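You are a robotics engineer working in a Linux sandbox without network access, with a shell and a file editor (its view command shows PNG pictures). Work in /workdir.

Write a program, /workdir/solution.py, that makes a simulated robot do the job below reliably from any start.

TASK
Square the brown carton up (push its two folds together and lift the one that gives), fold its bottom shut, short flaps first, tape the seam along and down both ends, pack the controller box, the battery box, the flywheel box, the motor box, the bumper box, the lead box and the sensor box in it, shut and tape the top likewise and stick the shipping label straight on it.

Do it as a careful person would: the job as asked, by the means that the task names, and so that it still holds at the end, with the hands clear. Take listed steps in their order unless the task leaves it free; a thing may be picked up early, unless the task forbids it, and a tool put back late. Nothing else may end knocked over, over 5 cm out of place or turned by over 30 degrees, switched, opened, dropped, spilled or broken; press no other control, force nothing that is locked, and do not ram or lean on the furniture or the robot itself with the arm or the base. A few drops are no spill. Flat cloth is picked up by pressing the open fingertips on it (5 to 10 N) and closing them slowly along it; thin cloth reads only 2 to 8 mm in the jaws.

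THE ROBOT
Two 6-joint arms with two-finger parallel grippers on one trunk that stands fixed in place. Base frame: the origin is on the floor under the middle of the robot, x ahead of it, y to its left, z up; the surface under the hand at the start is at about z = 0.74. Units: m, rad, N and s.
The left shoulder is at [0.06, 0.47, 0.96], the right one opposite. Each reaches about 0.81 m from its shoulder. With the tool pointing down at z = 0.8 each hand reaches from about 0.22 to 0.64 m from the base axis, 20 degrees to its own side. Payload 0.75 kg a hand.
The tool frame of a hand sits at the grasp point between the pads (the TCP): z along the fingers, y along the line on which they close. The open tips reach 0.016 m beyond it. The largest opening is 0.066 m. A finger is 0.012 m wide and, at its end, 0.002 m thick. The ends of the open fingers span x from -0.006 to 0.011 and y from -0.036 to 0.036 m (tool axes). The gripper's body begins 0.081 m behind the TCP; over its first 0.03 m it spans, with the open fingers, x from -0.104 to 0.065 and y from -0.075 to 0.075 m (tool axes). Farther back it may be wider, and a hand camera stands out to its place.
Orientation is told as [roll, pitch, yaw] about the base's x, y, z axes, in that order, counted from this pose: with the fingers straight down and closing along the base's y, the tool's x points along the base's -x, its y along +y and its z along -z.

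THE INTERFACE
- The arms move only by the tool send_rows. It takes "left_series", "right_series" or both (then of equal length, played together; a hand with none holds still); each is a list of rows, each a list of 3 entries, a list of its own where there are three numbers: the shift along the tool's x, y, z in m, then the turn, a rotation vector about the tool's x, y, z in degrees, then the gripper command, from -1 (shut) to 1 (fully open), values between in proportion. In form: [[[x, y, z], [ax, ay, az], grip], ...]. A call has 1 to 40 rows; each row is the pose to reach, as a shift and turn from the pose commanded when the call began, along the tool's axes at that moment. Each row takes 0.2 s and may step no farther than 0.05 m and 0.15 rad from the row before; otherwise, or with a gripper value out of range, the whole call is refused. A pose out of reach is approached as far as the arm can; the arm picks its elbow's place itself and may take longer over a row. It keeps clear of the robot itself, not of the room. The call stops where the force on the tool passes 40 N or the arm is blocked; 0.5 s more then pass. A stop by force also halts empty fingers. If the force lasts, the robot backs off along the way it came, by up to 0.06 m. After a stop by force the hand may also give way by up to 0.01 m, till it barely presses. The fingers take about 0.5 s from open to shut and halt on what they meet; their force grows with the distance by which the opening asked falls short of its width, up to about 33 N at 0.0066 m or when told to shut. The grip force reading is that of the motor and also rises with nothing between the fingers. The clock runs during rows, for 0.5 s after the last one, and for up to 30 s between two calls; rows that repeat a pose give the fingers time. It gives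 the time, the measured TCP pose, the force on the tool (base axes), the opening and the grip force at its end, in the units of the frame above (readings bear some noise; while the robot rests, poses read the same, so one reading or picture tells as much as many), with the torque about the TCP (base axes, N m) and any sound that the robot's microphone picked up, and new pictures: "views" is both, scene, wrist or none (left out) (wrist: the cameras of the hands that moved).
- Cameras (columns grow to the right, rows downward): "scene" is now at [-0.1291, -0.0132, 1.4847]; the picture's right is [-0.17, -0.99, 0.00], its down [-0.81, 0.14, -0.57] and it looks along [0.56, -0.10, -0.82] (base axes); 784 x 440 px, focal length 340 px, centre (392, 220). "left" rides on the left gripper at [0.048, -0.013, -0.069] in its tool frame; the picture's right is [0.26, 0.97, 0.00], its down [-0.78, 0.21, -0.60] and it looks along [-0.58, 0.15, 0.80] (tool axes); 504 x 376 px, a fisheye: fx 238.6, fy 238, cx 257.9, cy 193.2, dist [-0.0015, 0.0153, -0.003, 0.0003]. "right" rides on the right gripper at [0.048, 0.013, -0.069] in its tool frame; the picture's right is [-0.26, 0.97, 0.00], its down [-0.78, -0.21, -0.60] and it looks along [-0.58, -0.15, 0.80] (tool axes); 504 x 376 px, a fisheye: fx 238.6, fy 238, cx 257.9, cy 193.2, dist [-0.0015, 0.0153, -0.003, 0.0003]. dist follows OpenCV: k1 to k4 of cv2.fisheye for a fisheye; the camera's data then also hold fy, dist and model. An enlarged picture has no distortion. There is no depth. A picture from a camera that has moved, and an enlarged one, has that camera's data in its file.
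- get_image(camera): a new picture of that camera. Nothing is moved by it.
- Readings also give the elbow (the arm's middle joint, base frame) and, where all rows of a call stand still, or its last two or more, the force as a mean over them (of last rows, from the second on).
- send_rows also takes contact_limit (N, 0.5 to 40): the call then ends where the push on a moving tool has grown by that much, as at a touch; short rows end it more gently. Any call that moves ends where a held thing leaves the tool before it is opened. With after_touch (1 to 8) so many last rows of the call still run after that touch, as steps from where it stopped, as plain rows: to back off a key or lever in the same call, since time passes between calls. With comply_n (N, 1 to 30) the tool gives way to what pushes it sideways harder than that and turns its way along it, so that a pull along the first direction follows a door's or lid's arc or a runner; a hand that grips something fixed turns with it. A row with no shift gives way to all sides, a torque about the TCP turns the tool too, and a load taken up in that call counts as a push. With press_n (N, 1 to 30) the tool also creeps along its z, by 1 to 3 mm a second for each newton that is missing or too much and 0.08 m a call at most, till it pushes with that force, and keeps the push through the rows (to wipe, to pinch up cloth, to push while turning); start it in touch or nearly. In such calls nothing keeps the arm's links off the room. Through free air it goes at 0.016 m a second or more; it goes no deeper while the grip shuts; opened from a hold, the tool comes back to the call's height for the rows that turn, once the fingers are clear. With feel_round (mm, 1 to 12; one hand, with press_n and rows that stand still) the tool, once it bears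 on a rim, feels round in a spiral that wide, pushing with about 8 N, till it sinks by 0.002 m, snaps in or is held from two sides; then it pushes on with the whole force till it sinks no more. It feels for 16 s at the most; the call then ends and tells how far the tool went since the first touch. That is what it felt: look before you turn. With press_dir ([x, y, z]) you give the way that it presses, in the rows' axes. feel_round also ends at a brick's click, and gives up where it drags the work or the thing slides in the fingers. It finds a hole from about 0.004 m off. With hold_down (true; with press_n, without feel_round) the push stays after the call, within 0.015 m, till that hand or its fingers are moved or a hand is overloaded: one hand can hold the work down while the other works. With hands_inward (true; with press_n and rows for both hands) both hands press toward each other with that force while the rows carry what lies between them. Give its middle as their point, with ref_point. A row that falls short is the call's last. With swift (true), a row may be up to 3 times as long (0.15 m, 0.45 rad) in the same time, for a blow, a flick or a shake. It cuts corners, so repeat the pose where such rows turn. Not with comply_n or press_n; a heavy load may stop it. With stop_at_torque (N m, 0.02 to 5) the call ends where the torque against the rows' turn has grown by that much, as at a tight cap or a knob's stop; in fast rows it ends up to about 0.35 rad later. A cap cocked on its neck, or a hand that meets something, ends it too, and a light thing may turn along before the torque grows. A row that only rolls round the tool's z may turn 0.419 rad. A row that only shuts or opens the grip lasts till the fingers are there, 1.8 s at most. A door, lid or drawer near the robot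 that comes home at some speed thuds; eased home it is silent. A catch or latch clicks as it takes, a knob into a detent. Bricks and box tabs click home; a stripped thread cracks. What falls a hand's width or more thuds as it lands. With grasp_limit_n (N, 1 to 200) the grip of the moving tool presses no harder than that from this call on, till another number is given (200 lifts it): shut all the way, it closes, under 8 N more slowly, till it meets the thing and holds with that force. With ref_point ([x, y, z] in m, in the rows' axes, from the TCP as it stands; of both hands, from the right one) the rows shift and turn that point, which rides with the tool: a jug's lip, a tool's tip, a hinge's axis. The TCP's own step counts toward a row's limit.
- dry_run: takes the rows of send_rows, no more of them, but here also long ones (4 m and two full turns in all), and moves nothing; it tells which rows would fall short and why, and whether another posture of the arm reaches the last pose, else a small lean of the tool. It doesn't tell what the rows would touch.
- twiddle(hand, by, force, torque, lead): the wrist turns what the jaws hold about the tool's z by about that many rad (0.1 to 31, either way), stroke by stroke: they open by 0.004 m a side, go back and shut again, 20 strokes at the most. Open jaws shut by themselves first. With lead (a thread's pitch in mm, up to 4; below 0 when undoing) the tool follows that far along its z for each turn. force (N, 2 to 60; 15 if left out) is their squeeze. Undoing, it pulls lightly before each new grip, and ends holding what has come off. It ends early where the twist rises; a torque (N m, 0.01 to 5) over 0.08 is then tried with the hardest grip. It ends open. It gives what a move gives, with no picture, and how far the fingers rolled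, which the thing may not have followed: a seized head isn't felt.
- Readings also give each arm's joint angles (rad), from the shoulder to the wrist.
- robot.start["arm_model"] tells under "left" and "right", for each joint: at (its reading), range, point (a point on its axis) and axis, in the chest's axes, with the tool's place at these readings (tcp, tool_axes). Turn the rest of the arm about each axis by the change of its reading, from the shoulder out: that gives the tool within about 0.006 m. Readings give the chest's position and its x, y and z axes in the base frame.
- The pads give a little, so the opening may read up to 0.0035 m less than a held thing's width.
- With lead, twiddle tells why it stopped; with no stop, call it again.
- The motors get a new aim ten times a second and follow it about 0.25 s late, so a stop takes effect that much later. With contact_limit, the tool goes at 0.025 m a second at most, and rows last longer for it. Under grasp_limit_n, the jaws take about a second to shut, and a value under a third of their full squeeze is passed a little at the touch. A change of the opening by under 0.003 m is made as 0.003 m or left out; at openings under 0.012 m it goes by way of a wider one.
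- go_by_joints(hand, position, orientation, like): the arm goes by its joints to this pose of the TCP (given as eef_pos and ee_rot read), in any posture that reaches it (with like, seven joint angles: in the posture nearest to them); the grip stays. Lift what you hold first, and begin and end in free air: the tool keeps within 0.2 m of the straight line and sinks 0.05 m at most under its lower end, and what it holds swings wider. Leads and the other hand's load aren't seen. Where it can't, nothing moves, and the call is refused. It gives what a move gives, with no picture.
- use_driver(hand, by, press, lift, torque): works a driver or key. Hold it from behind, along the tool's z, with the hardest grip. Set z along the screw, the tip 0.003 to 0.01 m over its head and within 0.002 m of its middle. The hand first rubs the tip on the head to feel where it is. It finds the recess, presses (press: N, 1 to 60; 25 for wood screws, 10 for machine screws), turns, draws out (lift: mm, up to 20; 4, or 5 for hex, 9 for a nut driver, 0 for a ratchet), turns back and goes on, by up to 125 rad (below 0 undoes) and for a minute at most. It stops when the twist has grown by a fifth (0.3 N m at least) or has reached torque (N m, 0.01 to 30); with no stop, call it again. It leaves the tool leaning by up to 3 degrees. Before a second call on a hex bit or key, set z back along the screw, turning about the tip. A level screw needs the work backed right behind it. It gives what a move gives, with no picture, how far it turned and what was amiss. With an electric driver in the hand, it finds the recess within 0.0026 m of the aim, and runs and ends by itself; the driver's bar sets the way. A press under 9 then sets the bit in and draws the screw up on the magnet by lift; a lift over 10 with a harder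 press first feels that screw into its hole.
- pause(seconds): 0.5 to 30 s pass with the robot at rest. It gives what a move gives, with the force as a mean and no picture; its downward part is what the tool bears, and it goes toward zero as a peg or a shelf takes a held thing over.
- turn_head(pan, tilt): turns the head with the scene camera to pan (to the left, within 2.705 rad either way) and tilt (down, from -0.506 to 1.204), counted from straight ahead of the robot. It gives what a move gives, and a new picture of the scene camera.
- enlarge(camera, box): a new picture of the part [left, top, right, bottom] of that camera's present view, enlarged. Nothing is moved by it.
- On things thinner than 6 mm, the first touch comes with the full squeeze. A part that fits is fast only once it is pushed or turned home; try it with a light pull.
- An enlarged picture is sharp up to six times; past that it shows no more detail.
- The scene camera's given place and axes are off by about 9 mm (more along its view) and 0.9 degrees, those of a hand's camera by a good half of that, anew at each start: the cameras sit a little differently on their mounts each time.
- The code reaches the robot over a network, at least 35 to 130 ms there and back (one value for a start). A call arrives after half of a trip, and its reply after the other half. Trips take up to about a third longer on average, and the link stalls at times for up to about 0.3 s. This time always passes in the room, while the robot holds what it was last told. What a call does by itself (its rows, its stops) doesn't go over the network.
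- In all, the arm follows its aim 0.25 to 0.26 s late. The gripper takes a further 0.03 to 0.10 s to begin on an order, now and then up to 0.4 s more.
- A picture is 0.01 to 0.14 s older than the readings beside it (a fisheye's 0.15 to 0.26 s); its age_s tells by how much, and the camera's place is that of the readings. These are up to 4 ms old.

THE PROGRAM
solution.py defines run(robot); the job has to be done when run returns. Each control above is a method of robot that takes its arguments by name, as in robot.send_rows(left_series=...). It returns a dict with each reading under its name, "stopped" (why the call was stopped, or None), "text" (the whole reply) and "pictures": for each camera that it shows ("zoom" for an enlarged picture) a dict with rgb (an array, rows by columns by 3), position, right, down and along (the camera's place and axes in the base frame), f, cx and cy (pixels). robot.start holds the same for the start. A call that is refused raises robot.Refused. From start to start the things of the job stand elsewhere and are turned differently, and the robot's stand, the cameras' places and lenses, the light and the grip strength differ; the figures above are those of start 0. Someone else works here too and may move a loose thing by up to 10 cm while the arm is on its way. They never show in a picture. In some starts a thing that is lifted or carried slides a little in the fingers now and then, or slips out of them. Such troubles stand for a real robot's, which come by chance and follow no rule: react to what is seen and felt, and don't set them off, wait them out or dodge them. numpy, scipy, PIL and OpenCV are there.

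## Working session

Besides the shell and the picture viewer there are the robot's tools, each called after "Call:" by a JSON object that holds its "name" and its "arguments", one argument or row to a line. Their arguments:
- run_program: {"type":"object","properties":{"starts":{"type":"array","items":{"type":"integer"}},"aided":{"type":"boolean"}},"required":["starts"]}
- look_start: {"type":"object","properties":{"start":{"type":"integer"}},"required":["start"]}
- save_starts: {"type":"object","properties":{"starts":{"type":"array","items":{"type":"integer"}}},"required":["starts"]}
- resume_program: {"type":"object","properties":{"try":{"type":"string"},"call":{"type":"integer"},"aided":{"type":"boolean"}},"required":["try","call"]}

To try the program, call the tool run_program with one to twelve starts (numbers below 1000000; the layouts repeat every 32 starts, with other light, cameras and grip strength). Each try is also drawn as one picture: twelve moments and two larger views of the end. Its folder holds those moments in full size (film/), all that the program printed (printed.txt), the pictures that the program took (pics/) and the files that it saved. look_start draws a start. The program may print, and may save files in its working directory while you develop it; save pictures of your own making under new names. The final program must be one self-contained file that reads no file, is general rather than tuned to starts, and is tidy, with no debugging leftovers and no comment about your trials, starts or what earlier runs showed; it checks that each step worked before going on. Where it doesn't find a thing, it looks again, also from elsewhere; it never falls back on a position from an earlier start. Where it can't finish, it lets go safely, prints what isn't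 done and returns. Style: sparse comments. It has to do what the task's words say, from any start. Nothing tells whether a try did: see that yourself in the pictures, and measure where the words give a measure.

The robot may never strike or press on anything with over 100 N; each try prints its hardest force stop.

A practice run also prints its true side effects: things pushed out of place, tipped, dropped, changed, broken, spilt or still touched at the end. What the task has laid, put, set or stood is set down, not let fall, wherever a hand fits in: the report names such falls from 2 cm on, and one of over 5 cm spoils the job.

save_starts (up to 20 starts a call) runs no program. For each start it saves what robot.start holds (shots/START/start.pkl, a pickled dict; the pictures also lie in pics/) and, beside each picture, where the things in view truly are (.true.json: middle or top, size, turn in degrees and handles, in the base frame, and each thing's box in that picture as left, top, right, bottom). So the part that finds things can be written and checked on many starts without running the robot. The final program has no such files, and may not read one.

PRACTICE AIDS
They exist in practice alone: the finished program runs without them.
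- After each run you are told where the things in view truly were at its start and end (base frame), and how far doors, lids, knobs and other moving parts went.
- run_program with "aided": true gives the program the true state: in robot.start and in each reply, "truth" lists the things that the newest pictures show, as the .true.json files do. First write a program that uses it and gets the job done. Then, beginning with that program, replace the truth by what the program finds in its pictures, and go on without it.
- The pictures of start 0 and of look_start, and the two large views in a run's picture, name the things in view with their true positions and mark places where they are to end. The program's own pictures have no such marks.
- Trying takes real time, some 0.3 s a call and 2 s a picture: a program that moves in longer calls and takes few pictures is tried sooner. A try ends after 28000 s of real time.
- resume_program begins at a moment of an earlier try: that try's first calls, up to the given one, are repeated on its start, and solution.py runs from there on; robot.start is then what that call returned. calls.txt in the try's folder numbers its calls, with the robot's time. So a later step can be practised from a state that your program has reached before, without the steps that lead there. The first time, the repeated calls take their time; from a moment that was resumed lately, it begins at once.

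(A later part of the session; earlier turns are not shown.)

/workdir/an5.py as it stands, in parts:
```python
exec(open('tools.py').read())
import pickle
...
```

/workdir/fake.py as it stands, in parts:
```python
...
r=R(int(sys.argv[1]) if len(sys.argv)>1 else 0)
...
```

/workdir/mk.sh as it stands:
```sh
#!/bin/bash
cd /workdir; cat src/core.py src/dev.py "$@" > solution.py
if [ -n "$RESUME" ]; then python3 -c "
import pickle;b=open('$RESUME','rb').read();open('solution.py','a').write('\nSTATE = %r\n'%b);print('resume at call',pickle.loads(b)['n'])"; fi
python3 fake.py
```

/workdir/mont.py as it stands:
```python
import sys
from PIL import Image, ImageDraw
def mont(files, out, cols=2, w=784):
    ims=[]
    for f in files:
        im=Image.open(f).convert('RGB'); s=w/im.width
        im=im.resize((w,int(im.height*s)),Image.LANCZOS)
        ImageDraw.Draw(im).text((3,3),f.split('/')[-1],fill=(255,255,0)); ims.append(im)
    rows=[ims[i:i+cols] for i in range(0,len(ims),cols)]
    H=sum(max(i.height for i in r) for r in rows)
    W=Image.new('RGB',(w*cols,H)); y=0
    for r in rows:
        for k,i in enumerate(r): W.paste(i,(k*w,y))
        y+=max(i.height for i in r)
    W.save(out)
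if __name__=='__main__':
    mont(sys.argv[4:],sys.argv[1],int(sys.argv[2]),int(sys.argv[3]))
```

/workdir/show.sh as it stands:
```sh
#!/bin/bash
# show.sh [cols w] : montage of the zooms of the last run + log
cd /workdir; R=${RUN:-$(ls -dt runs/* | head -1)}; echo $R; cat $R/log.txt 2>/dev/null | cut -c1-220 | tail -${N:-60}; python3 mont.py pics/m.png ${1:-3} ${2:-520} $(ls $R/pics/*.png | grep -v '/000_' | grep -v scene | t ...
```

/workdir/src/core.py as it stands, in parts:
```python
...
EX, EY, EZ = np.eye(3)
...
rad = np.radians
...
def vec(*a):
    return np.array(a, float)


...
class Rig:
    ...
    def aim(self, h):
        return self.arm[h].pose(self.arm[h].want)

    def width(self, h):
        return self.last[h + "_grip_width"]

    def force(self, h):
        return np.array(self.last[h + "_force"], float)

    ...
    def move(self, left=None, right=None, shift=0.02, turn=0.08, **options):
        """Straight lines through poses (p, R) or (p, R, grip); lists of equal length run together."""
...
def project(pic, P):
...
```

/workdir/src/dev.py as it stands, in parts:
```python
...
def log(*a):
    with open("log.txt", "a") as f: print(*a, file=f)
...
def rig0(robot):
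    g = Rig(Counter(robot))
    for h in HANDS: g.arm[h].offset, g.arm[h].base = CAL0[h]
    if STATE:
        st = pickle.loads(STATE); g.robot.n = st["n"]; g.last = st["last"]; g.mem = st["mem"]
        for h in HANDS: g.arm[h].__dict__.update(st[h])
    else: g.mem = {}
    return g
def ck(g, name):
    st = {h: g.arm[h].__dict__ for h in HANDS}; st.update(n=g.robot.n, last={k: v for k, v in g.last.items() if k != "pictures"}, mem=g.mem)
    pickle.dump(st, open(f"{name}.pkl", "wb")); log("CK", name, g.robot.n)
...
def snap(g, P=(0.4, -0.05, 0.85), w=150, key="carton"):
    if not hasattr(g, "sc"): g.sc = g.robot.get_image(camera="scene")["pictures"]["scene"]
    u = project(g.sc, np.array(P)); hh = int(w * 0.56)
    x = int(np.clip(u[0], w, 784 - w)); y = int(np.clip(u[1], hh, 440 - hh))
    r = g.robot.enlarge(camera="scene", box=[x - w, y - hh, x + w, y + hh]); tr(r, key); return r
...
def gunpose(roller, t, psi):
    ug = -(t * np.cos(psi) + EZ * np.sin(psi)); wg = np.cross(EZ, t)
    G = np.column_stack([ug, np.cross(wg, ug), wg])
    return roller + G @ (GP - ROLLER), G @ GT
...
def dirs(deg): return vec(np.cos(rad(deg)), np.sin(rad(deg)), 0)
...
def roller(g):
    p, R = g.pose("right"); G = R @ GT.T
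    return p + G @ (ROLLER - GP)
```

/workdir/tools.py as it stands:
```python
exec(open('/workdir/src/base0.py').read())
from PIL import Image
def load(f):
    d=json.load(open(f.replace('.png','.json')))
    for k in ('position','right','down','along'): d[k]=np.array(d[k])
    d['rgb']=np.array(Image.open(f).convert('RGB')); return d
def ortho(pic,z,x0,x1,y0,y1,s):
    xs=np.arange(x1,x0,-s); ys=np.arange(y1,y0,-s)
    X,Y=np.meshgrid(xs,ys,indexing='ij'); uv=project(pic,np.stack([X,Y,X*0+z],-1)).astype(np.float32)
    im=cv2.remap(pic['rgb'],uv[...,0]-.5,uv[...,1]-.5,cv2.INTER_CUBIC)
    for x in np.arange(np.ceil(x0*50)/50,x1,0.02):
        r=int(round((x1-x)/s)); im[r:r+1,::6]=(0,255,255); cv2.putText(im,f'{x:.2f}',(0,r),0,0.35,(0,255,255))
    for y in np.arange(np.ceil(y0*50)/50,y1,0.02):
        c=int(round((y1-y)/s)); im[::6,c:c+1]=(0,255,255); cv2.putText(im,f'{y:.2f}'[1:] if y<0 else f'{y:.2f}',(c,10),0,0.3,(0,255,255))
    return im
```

Call:
{"name": "resume_program", "arguments": {
  "try": "031_start0",
  "call": 187,
  "aided": true
}}

```text
start 0: the program ran to its end; ended at 540 s after 35 calls; force stops 0; side effects: sp gun is still touched; picture: runs/034_start0/film.png
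truly, at the start (base frame, m): controller box middle [0.504, 0.351, 0.752], turned -90.0 degrees; brown carton inside top [0.357, -0.026, 0.828], turned -94.0 degrees; battery box middle [0.346, 0.275, 0.756], turned 169.0 degrees; flywheel box middle [0.573, -0.086, 0.75], turned 89.0 degrees; motor box middle [0.469, 0.225, 0.759], turned -131.0 degrees; bumper box middle [0.613, 0.326, 0.754], turned -10.0 degrees; lead box middle [0.589, -0.2, 0.753], turned 131.0 degrees; sensor box middle [0.63, 0.07, 0.751], turned 156.0 degrees; shipping label middle [0.682, -0.331, 0.815], turned -88.0 degrees; brown carton front bottom flap middle [0.308, -0.022, 0.742], turned to 0.0 degrees (shut 90.0, open 0.0); brown carton back bottom flap middle [0.295, -0.191, 0.752], turned to 0.0 degrees (shut 90.0, open 0.0); brown carton left bottom flap middle [0.315, 0.013, 0.749], turned to 0.0 degrees (shut 90.0, open 0.0); brown carton back wall middle [0.388, -0.199, 0.752], turned to 178.0 degrees (shut 90.0, open 0.0); brown carton left wall middle [0.404, 0.006, 0.749], turned to 2.0 degrees (shut 90.0, open 0.0); brown carton left top flap middle [0.494, -0.001, 0.749], turned to 0.0 degrees (shut 90.0, open 0.0); brown carton front top flap middle [0.495, -0.037, 0.742], turned to 0.0 degrees (shut 90.0, open 0.0)
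truly, at the end (base frame, m): brown carton middle [0.349, -0.051, 0.876], turned -160.0 degrees; controller box middle [0.504, 0.351, 0.752], turned -90.0 degrees; brown carton inside top [0.379, -0.133, 0.921], turned -160.0 degrees; battery box middle [0.346, 0.275, 0.756], turned 169.0 degrees; flywheel box middle [0.576, -0.086, 0.75], turned 84.0 degrees; motor box middle [0.469, 0.225, 0.759], turned -131.0 degrees; bumper box middle [0.613, 0.326, 0.754], turned -10.0 degrees; lead box middle [0.589, -0.2, 0.753], turned 131.0 degrees; sensor box middle [0.63, 0.07, 0.751], turned 156.0 degrees; shipping label middle [0.682, -0.331, 0.815], turned -88.0 degrees; red tape gun middle [0.293, -0.306, 1.124], turned 17.0 degrees; brown carton left wall middle [0.492, -0.092, 0.876], turned to 89.2 degrees (shut 90.0, open 0.0); brown carton left bottom flap middle [0.452, -0.106, 0.923], turned to 90.6 degrees (shut 90.0, open 0.0); brown carton left top flap middle [0.492, -0.092, 0.787], turned to -0.1 degrees (shut 90.0, open 0.0); brown carton front bottom flap middle [0.364, -0.092, 0.927], turned to 90.3 degrees (shut 90.0, open 0.0); brown carton back bottom flap middle [0.392, -0.175, 0.927], turned to 90.1 degrees (shut 90.0, open 0.0)
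truly, parts that move: brown carton front bottom flap turns from 90 (shut) to 0 (open) degrees: 0 at the start, 0 to 90.4 on the way, 90.3 at the end; brown carton back bottom flap turns from 90 (shut) to 0 (open) degrees: 0 at the start, 0 to 90.3 on the way, 90.1 at the end; brown carton left bottom flap turns from 90 (shut) to 0 (open) degrees: 0 at the start, 0 to 91 on the way, 90.6 at the end; brown carton back wall turns from 90 (shut) to 0 (open) degrees: 178 at the start, 90.7 to 178 on the way, 90.7 at the end; brown carton left wall turns from 90 (shut) to 0 (open) degrees: 2 at the start, 2 to 89.3 on the way, 89.2 at the end; brown carton left top flap turns from 90 (shut) to 0 (open) degrees: 0 at the start, -0.1 to 0 on the way, -0.1 at the end; brown carton front top flap turns from 90 (shut) to 0 (open) degrees: 0 at the start, -0.8 to 1.2 on the way, -0.8 at the end; brown carton right bottom flap turns from 90 (shut) to 0 (open) degrees: 90 at the start, 89.8 to 90.9 on the way, 90.6 at the end
```

```bash
cd /workdir; M=5 ./show.sh 3 600
```

```text
runs/034_start0
(-0.15, -0.045, 72) s-0.151 z-0.044 F5.8 -6.4 w21.6
(-0.135, -0.045, 72) s-0.135 z-0.051 F-6.8 -2.0 w21.6
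(-0.118, -0.045, 72) s-0.126 z-0.049 F-10.2 -3.6 w21.6
(-0.118, -0.03, 70) s-0.123 z-0.033 F-7.6 -4.0 w21.6
(-0.118, -0.015, 68) s-0.121 z-0.019 F-7.0 -3.6 w21.6
(-0.118, 0.0, 66) s-0.121 z-0.003 F-7.0 -3.6 w21.6
(-0.112, 0.005, 64) s-0.117 z0.005 F-6.2 -1.4 w21.6
   #195 send_rows: heard: rip
(-0.09, 0.003, 60) s-0.095 z0.012 F-5.0 2.1 w21.6
   T back b=90; back wall=91; brown carton:[0.344, -0.047, 0.876] y-159.0 t90; front b=90; right b=90; right wall=89
   #199 send_rows: heard: rip, rip
(0.0, 0.003, 55) s-0.005 z0.011 F-3.1 1.3 w21.6
   #200 send_rows: heard: rip, rip, rip, rip
(0.1, 0.003, 46) s0.095 z0.009 F-1.6 2.7 w21.6
CK end 201
   #202 send_rows: heard: rip
(0.12, 0.005, 44) s0.116 z0.009 F-2.5 0.6 w21.6
   #203 send_rows: heard: rip
(0.135, 0.005, 42) s0.132 z0.009 F-3.1 1.1 w21.6
(0.142, -0.005, 40) s0.134 z0.007 F-1.8 2.7 w21.6
(0.134, -0.018, 40) s0.126 z0.003 F2.3 5.5 w22.0
   #206 send_rows: heard: rip
(0.124, -0.028, 40) s0.115 z-0.007 F2.8 5.5 w23.0
   #207 send_rows: heard: rip
(0.124, -0.04, 40) s0.113 z-0.017 F2.7 5.9 w23.9
(0.124, -0.055, 40) s0.110 z-0.027 F1.4 7.8 w24.8
   T back b=90; brown carton:[0.344, -0.048, 0.876] y-159.0 t90; front b=90; left b=90; left wall=89; right b=90
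CK down 209
   #210 send_rows: heard: rip
(0.124, -0.055, 50) s0.104 z-0.022 F4.7 7.8 w25.0
(0.124, -0.055, 60) s0.100 z-0.020 F3.8 11.0 w25.7
   #212 send_rows: heard: rip
(0.124, -0.055, 70) s0.092 z-0.014 F4.3 16.8 w26.3
   T back b=90; brown carton:[0.344, -0.049, 0.876] y-159.0 t90; front b=90; left b=91; left wall=89; right b=91
   #214 send_rows: heard: rip
(0.15, -0.055, 65) s0.118 z-0.023 F-4.6 14.4 w27.8
   #215 send_rows: heard: rip
(0.17, -0.05, 60) s0.146 z-0.026 F-3.5 10.8 w27.9
   #216 send_rows: heard: rip
(0.18, 0.05, 60) s0.181 z0.050 F1.2 -6.5 w21.6
   #217 send_rows: heard: snap
   T back b=90; brown carton:[0.345, -0.05, 0.876] y-159.0 t90; front b=90; left b=91; left wall=89; right b=91
CK taped 218
```

View /workdir/pics/m.png

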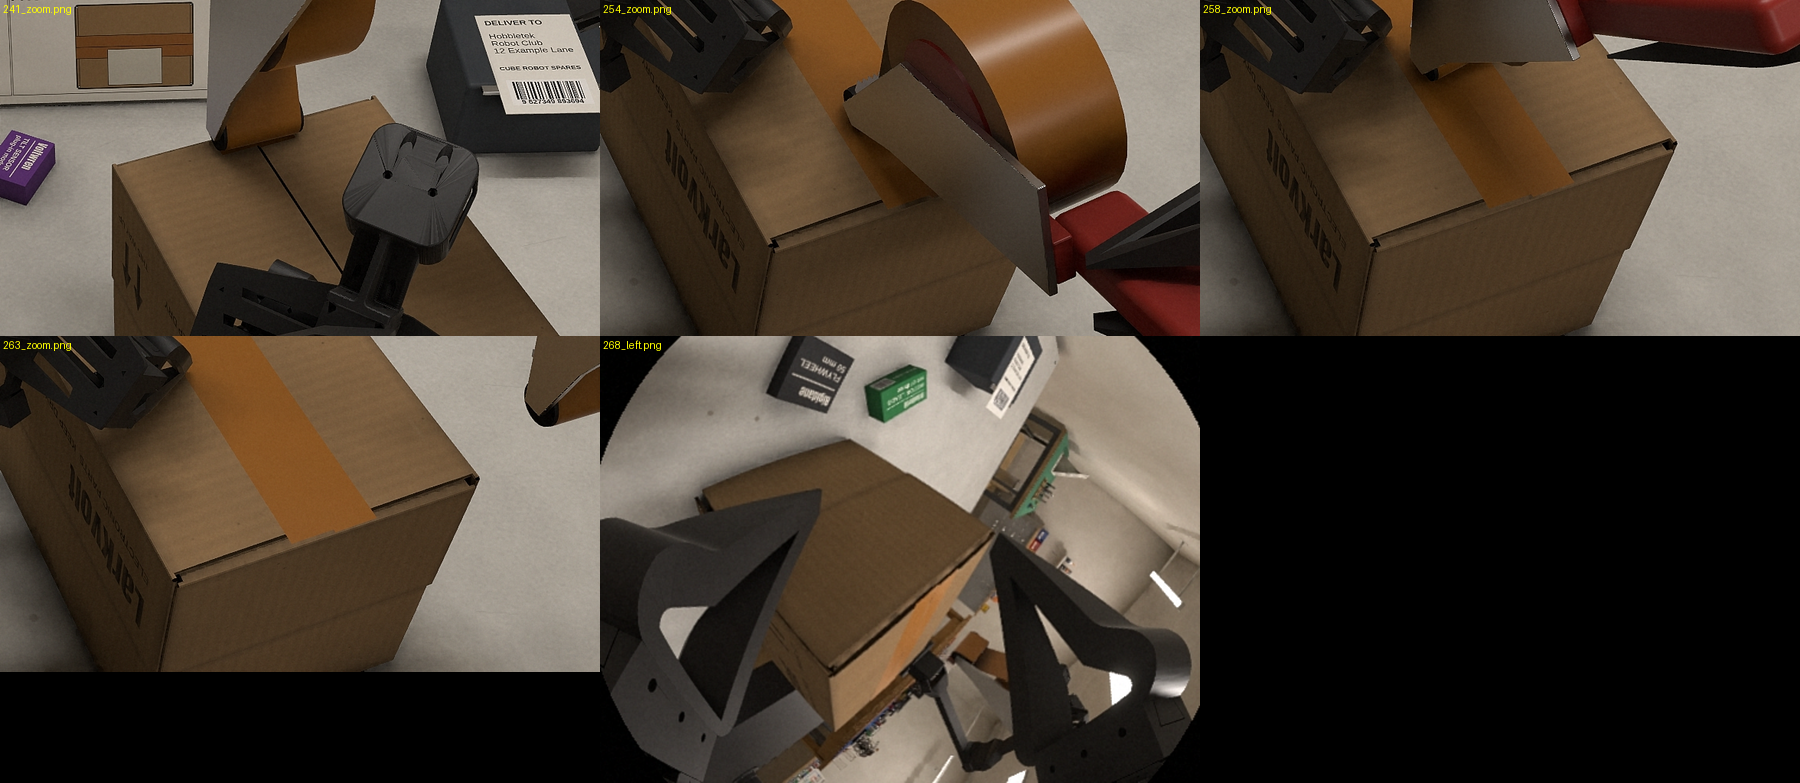

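```bash
cd /workdir; cat >> src/dev.py <<'E'
def true_roller(g, t):
    k = [k for k in g.last.get("truth", []) if "tape gun" in k["name"]]
    if not k: return vec(0, 0, 0), 0
    o, m = np.array(k[0]["handles"][0]), np.array(k[0]["centre"]); d = m - o
    psi = np.arctan2(-d[2], -d @ t) + np.arctan2(0.0175, 0.0935)
    ug = -(t * np.cos(psi) + EZ * np.sin(psi)); vg = np.cross(np.cross(EZ, t), ug)
    return m + 0.1355 * ug - 0.0545 * vg, np.degrees(psi)
def stroker(g, c, t):
    def at(s, z, psi): return gunpose(c + s * t + (z + 0.004) * EZ, t, rad(psi))
    def go(*L, shift=0.003):
        for k in L:
            g.move(right=at(*k), shift=shift, turn=0.03); r = roller(g) - c; tr_, ps = true_roller(g, t); tr_ = tr_ - c
            log(k, f"s{r @ t:.3f} z{r[2] - 0.004:.3f} true s{tr_ @ t:.3f} z{tr_[2]:.3f} w{tr_ @ np.cross(EZ, t):.3f} psi{ps:.0f} F{g.force('right') @ t:.1f} {g.force('right')[2]:.1f} w{g.width('right') * 1000:.1f}")
    return at, go
E
cat > exp/e26.py <<'E'
def run(robot):
    g = rig0(robot); robot = g.robot
    t = dirs(200); c = vec(0.372, -0.131, 0.931)
    at, go = stroker(g, c, t)
    def look(): snap(g, c + 0.12 * t - 0.0 * EZ, 90, "brown carton wall")
    look()
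    go((0.12, 0.005, 42), (0.135, 0.005, 38), (0.15, 0.003, 34), (0.155, -0.01, 30), (0.145, -0.02, 28), (0.135, -0.02, 26), (0.125, -0.022, 25)); look()
    go((0.125, -0.035, 25), (0.125, -0.05, 25)); look(); ck(g, "down")
    go((0.125, -0.05, 40), (0.125, -0.05, 50), (0.125, -0.05, 60), (0.125, -0.05, 70)); look()
    go((0.15, -0.055, 65), (0.17, -0.05, 60), (0.18, 0.05, 60), shift=0.01); p, R = g.aim("right"); g.move(right=(p + vec(0.1, -0.1, 0), R))
    look(); ck(g, "taped")
E
RESUME=runs/034_start0/end.pkl ./mk.sh exp/e26.py | tail -3
```

```text
  File "<string>", line 239, in move
Failed: the right hand cannot reach [ 0.084 -0.232  1.054]
```

```bash
cd /workdir; sed -i 's/(0.12, 0.005, 42), (0.135, 0.005, 38), (0.15, 0.003, 34), (0.155, -0.01, 30), (0.145, -0.02, 28), (0.135, -0.02, 26), (0.125, -0.022, 25)/(0.12, 0.005, 46), (0.135, 0.005, 46), (0.15, 0.003, 46), (0.155, -0.01, 46), (0.145, -0.02, 44), (0.135, -0.02, 42), (0.125, -0.022, 40)/; s/(0.125, -0.035, 25), (0.125, -0.05, 25)/(0.125, -0.035, 40), (0.125, -0.05, 40)/; s/go((0.125, -0.05, 40), (0.125, -0.05, 50)/go((0.125, -0.05, 50)/' exp/e26.py; RESUME=runs/034_start0/end.pkl ./mk.sh exp/e26.py | tail -3
```

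```text
resume at call 201
fake ok 16 calls 533 s
```

Call:
{"name": "resume_program", "arguments": {
  "try": "034_start0",
  "call": 201,
  "aided": true
}}

```text
start 0: the program ran to its end; ended at 533 s after 22 calls; force stops 0; side effects: sp carton front bottom is still touched; sp gun is still touched; picture: runs/035_start0/film.png
truly, at the start (base frame, m): controller box middle [0.504, 0.351, 0.752], turned -90.0 degrees; brown carton inside top [0.357, -0.026, 0.828], turned -94.0 degrees; battery box middle [0.346, 0.275, 0.756], turned 169.0 degrees; flywheel box middle [0.573, -0.086, 0.75], turned 89.0 degrees; motor box middle [0.469, 0.225, 0.759], turned -131.0 degrees; bumper box middle [0.613, 0.326, 0.754], turned -10.0 degrees; lead box middle [0.589, -0.2, 0.753], turned 131.0 degrees; sensor box middle [0.63, 0.07, 0.751], turned 156.0 degrees; shipping label middle [0.682, -0.331, 0.815], turned -88.0 degrees; brown carton front bottom flap middle [0.308, -0.022, 0.742], turned to 0.0 degrees (shut 90.0, open 0.0); brown carton back bottom flap middle [0.295, -0.191, 0.752], turned to 0.0 degrees (shut 90.0, open 0.0); brown carton left bottom flap middle [0.315, 0.013, 0.749], turned to 0.0 degrees (shut 90.0, open 0.0); brown carton back wall middle [0.388, -0.199, 0.752], turned to 178.0 degrees (shut 90.0, open 0.0); brown carton left wall middle [0.404, 0.006, 0.749], turned to 2.0 degrees (shut 90.0, open 0.0); brown carton left top flap middle [0.494, -0.001, 0.749], turned to 0.0 degrees (shut 90.0, open 0.0); brown carton front top flap middle [0.495, -0.037, 0.742], turned to 0.0 degrees (shut 90.0, open 0.0)
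truly, at the end (base frame, m): brown carton middle [0.355, -0.043, 0.876], turned -158.0 degrees; controller box middle [0.504, 0.351, 0.752], turned -90.0 degrees; brown carton inside top [0.387, -0.124, 0.921], turned -158.0 degrees; battery box middle [0.346, 0.275, 0.756], turned 169.0 degrees; motor box middle [0.469, 0.225, 0.759], turned -131.0 degrees; bumper box middle [0.613, 0.326, 0.754], turned -10.0 degrees; shipping label middle [0.682, -0.331, 0.815], turned -88.0 degrees; brown carton front bottom flap middle [0.371, -0.083, 0.927], turned to 90.3 degrees (shut 90.0, open 0.0); brown carton back bottom flap middle [0.401, -0.165, 0.927], turned to 89.9 degrees (shut 90.0, open 0.0); red tape gun middle [0.282, -0.304, 1.12], turned 22.0 degrees; brown carton right bottom flap middle [0.313, -0.153, 0.923], turned to 90.0 degrees (shut 90.0, open 0.0); brown carton back wall middle [0.417, -0.205, 0.876], turned to 90.7 degrees (shut 90.0, open 0.0); brown carton right wall middle [0.273, -0.169, 0.876], turned to 89.3 degrees (shut 90.0, open 0.0); brown carton front top flap middle [0.355, -0.044, 0.783], turned to 0.8 degrees (shut 90.0, open 0.0); brown carton right top flap middle [0.273, -0.169, 0.787], turned to 0.1 degrees (shut 90.0, open 0.0); label feeder middle [0.707, -0.33, 0.777], turned -88.0 degrees
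truly, parts that move: brown carton front bottom flap turns from 90 (shut) to 0 (open) degrees: 0 at the start, 0 to 90.3 on the way, 90.3 at the end; brown carton back bottom flap turns from 90 (shut) to 0 (open) degrees: 0 at the start, 0 to 90.3 on the way, 89.9 at the end; brown carton left bottom flap turns from 90 (shut) to 0 (open) degrees: 0 at the start, 0 to 90 on the way, 90 at the end; brown carton back wall turns from 90 (shut) to 0 (open) degrees: 178 at the start, 90.7 to 178 on the way, 90.7 at the end; brown carton left wall turns from 90 (shut) to 0 (open) degrees: 2 at the start, 2 to 89.3 on the way, 89.3 at the end; brown carton left top flap turns from 90 (shut) to 0 (open) degrees: 0 at the start, 0 to 0 on the way, 0 at the end; brown carton front top flap turns from 90 (shut) to 0 (open) degrees: 0 at the start, 0 to 1.2 on the way, 0.8 at the end; brown carton right bottom flap turns from 90 (shut) to 0 (open) degrees: 90 at the start, 89.8 to 90 on the way, 90 at the end
```

```bash
cd /workdir; M=5 ./show.sh 3 600
```

```text
runs/035_start0
   T 
   #204 send_rows: heard: rip, rip
(0.12, 0.005, 46) s0.116 z0.009 true s0.109 z0.010 w0.001 psi43 F-3.3 2.2 w21.6
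(0.135, 0.005, 46) s0.131 z0.009 true s0.126 z0.010 w0.001 psi44 F-2.1 0.9 w21.6
(0.15, 0.003, 46) s0.153 z-0.002 true s0.151 z-0.005 w0.001 psi47 F-2.6 -2.2 w21.6
(0.155, -0.01, 46) s0.158 z-0.014 true s0.158 z-0.017 w0.001 psi48 F-1.4 -3.2 w21.6
(0.145, -0.02, 44) s0.148 z-0.021 true s0.146 z-0.024 w0.002 psi45 F0.2 -2.8 w21.6
(0.135, -0.02, 42) s0.141 z-0.021 true s0.140 z-0.025 w0.001 psi44 F2.0 -2.0 w21.6
(0.125, -0.022, 40) s0.135 z-0.028 true s0.141 z-0.036 w-0.000 psi46 F3.5 -2.4 w21.8
   T 
(0.125, -0.035, 40) s0.134 z-0.039 true s0.140 z-0.048 w0.000 psi46 F3.5 -2.6 w22.0
(0.125, -0.05, 40) s0.134 z-0.053 true s0.139 z-0.062 w0.000 psi45 F2.5 -2.7 w22.0
   T 
CK down 214
   #215 send_rows: heard: snap
(0.125, -0.05, 50) s0.132 z-0.050 true s0.142 z-0.058 w-0.001 psi55 F6.6 -3.4 w22.2
(0.125, -0.05, 60) s0.132 z-0.047 true s0.146 z-0.054 w-0.001 psi66 F7.1 -1.1 w22.4
(0.125, -0.05, 70) s0.132 z-0.044 true s0.149 z-0.048 w-0.001 psi76 F8.8 1.1 w22.4
   T 
(0.15, -0.055, 65) s0.151 z-0.058 true s0.163 z-0.064 w0.002 psi70 F-3.5 -3.5 w22.2
(0.17, -0.05, 60) s0.172 z-0.053 true s0.184 z-0.061 w0.003 psi65 F-3.2 -3.3 w22.2
(0.18, 0.05, 60) s0.181 z0.049 true s0.194 z0.042 w0.003 psi65 F-0.0 -5.5 w22.2
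   T 
CK taped 223
```

View /workdir/pics/m.png

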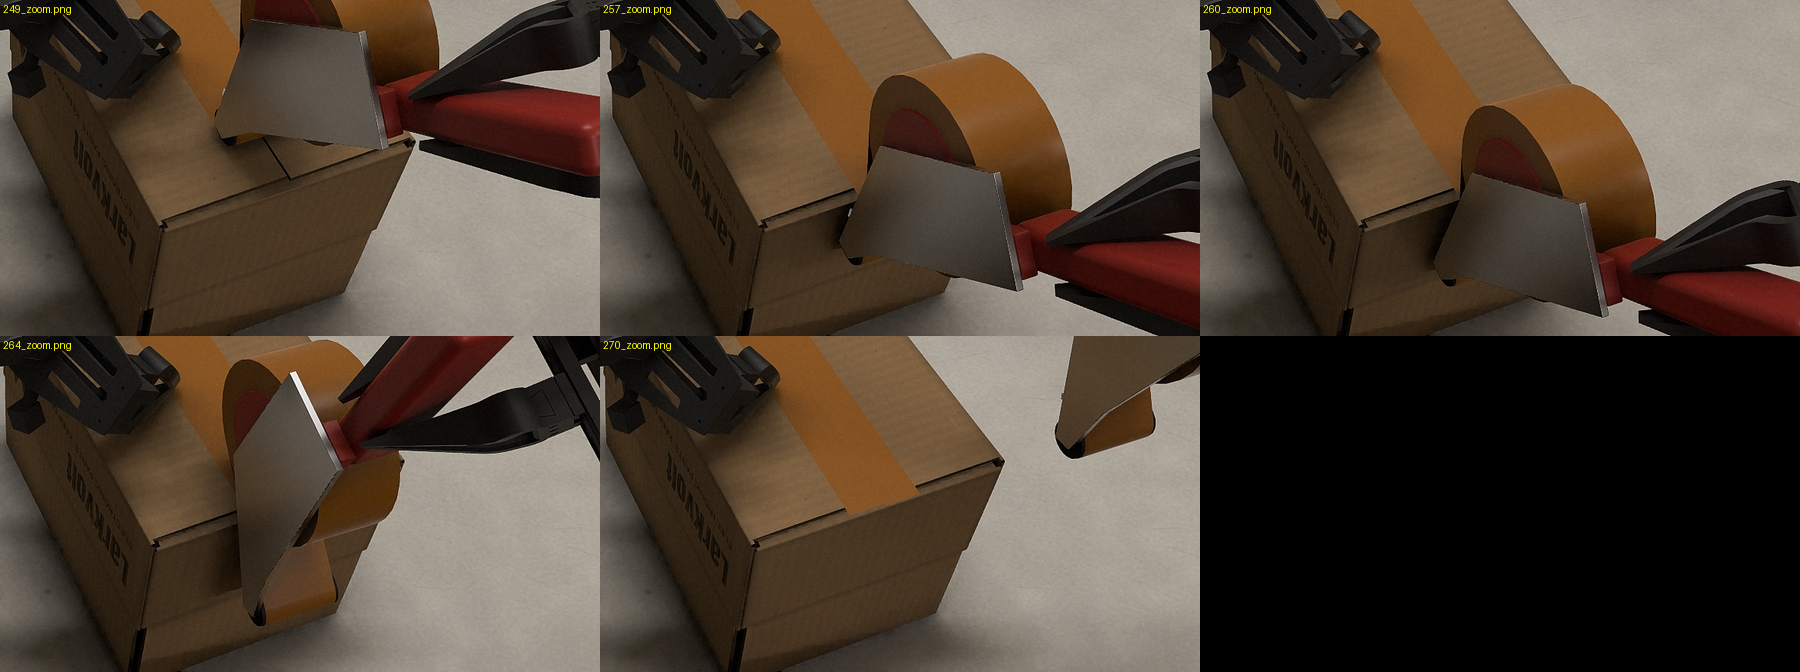

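```bash
cd /workdir; cat > an6.py <<'E'
exec(open('tools.py').read())
def dirs(d): return np.array([np.cos(np.radians(d)),np.sin(np.radians(d)),0])
EZ=np.array([0,0,1.]); t=dirs(200); c=np.array([0.372,-0.131,0.931])
out=[]
for f,s,z,psi in (('runs/035_start0/pics/257_zoom.png',.141,-.036,46),('runs/035_start0/pics/264_zoom.png',.149,-.048,76)):
    pic=load(f); psi=np.radians(psi)
    ug=-(t*np.cos(psi)+EZ*np.sin(psi)); wg=np.cross(EZ,t); vg=np.cross(wg,ug)
    o=c+s*t+z*EZ-0.028*wg
    U,V=np.meshgrid(np.arange(-0.19,0.04,0.00025),np.arange(0.12,-0.04,-0.00025))
    uv=project(pic,o+U[...,None]*ug+V[...,None]*vg).astype(np.float32)
    im=cv2.remap(pic['rgb'],uv[...,0]-.5,uv[...,1]-.5,cv2.INTER_CUBIC); im=np.clip(im*1.6,0,255).astype(np.uint8)
    for k in range(-18,4,2): x=int((k/100+0.19)/0.00025); im[::8,x]=(0,255,255); cv2.putText(im,str(k),(x,12),0,0.4,(0,255,255))
    for k in range(-2,12,2): y=int((0.12-k/100)/0.00025); im[y,::8]=(0,255,255); cv2.putText(im,str(k),(0,y),0,0.4,(0,255,255))
    out.append(im)
Image.fromarray(np.hstack(out)).save('pics/m2.png')
E
python3 an6.py
```

```text
(no output)
```

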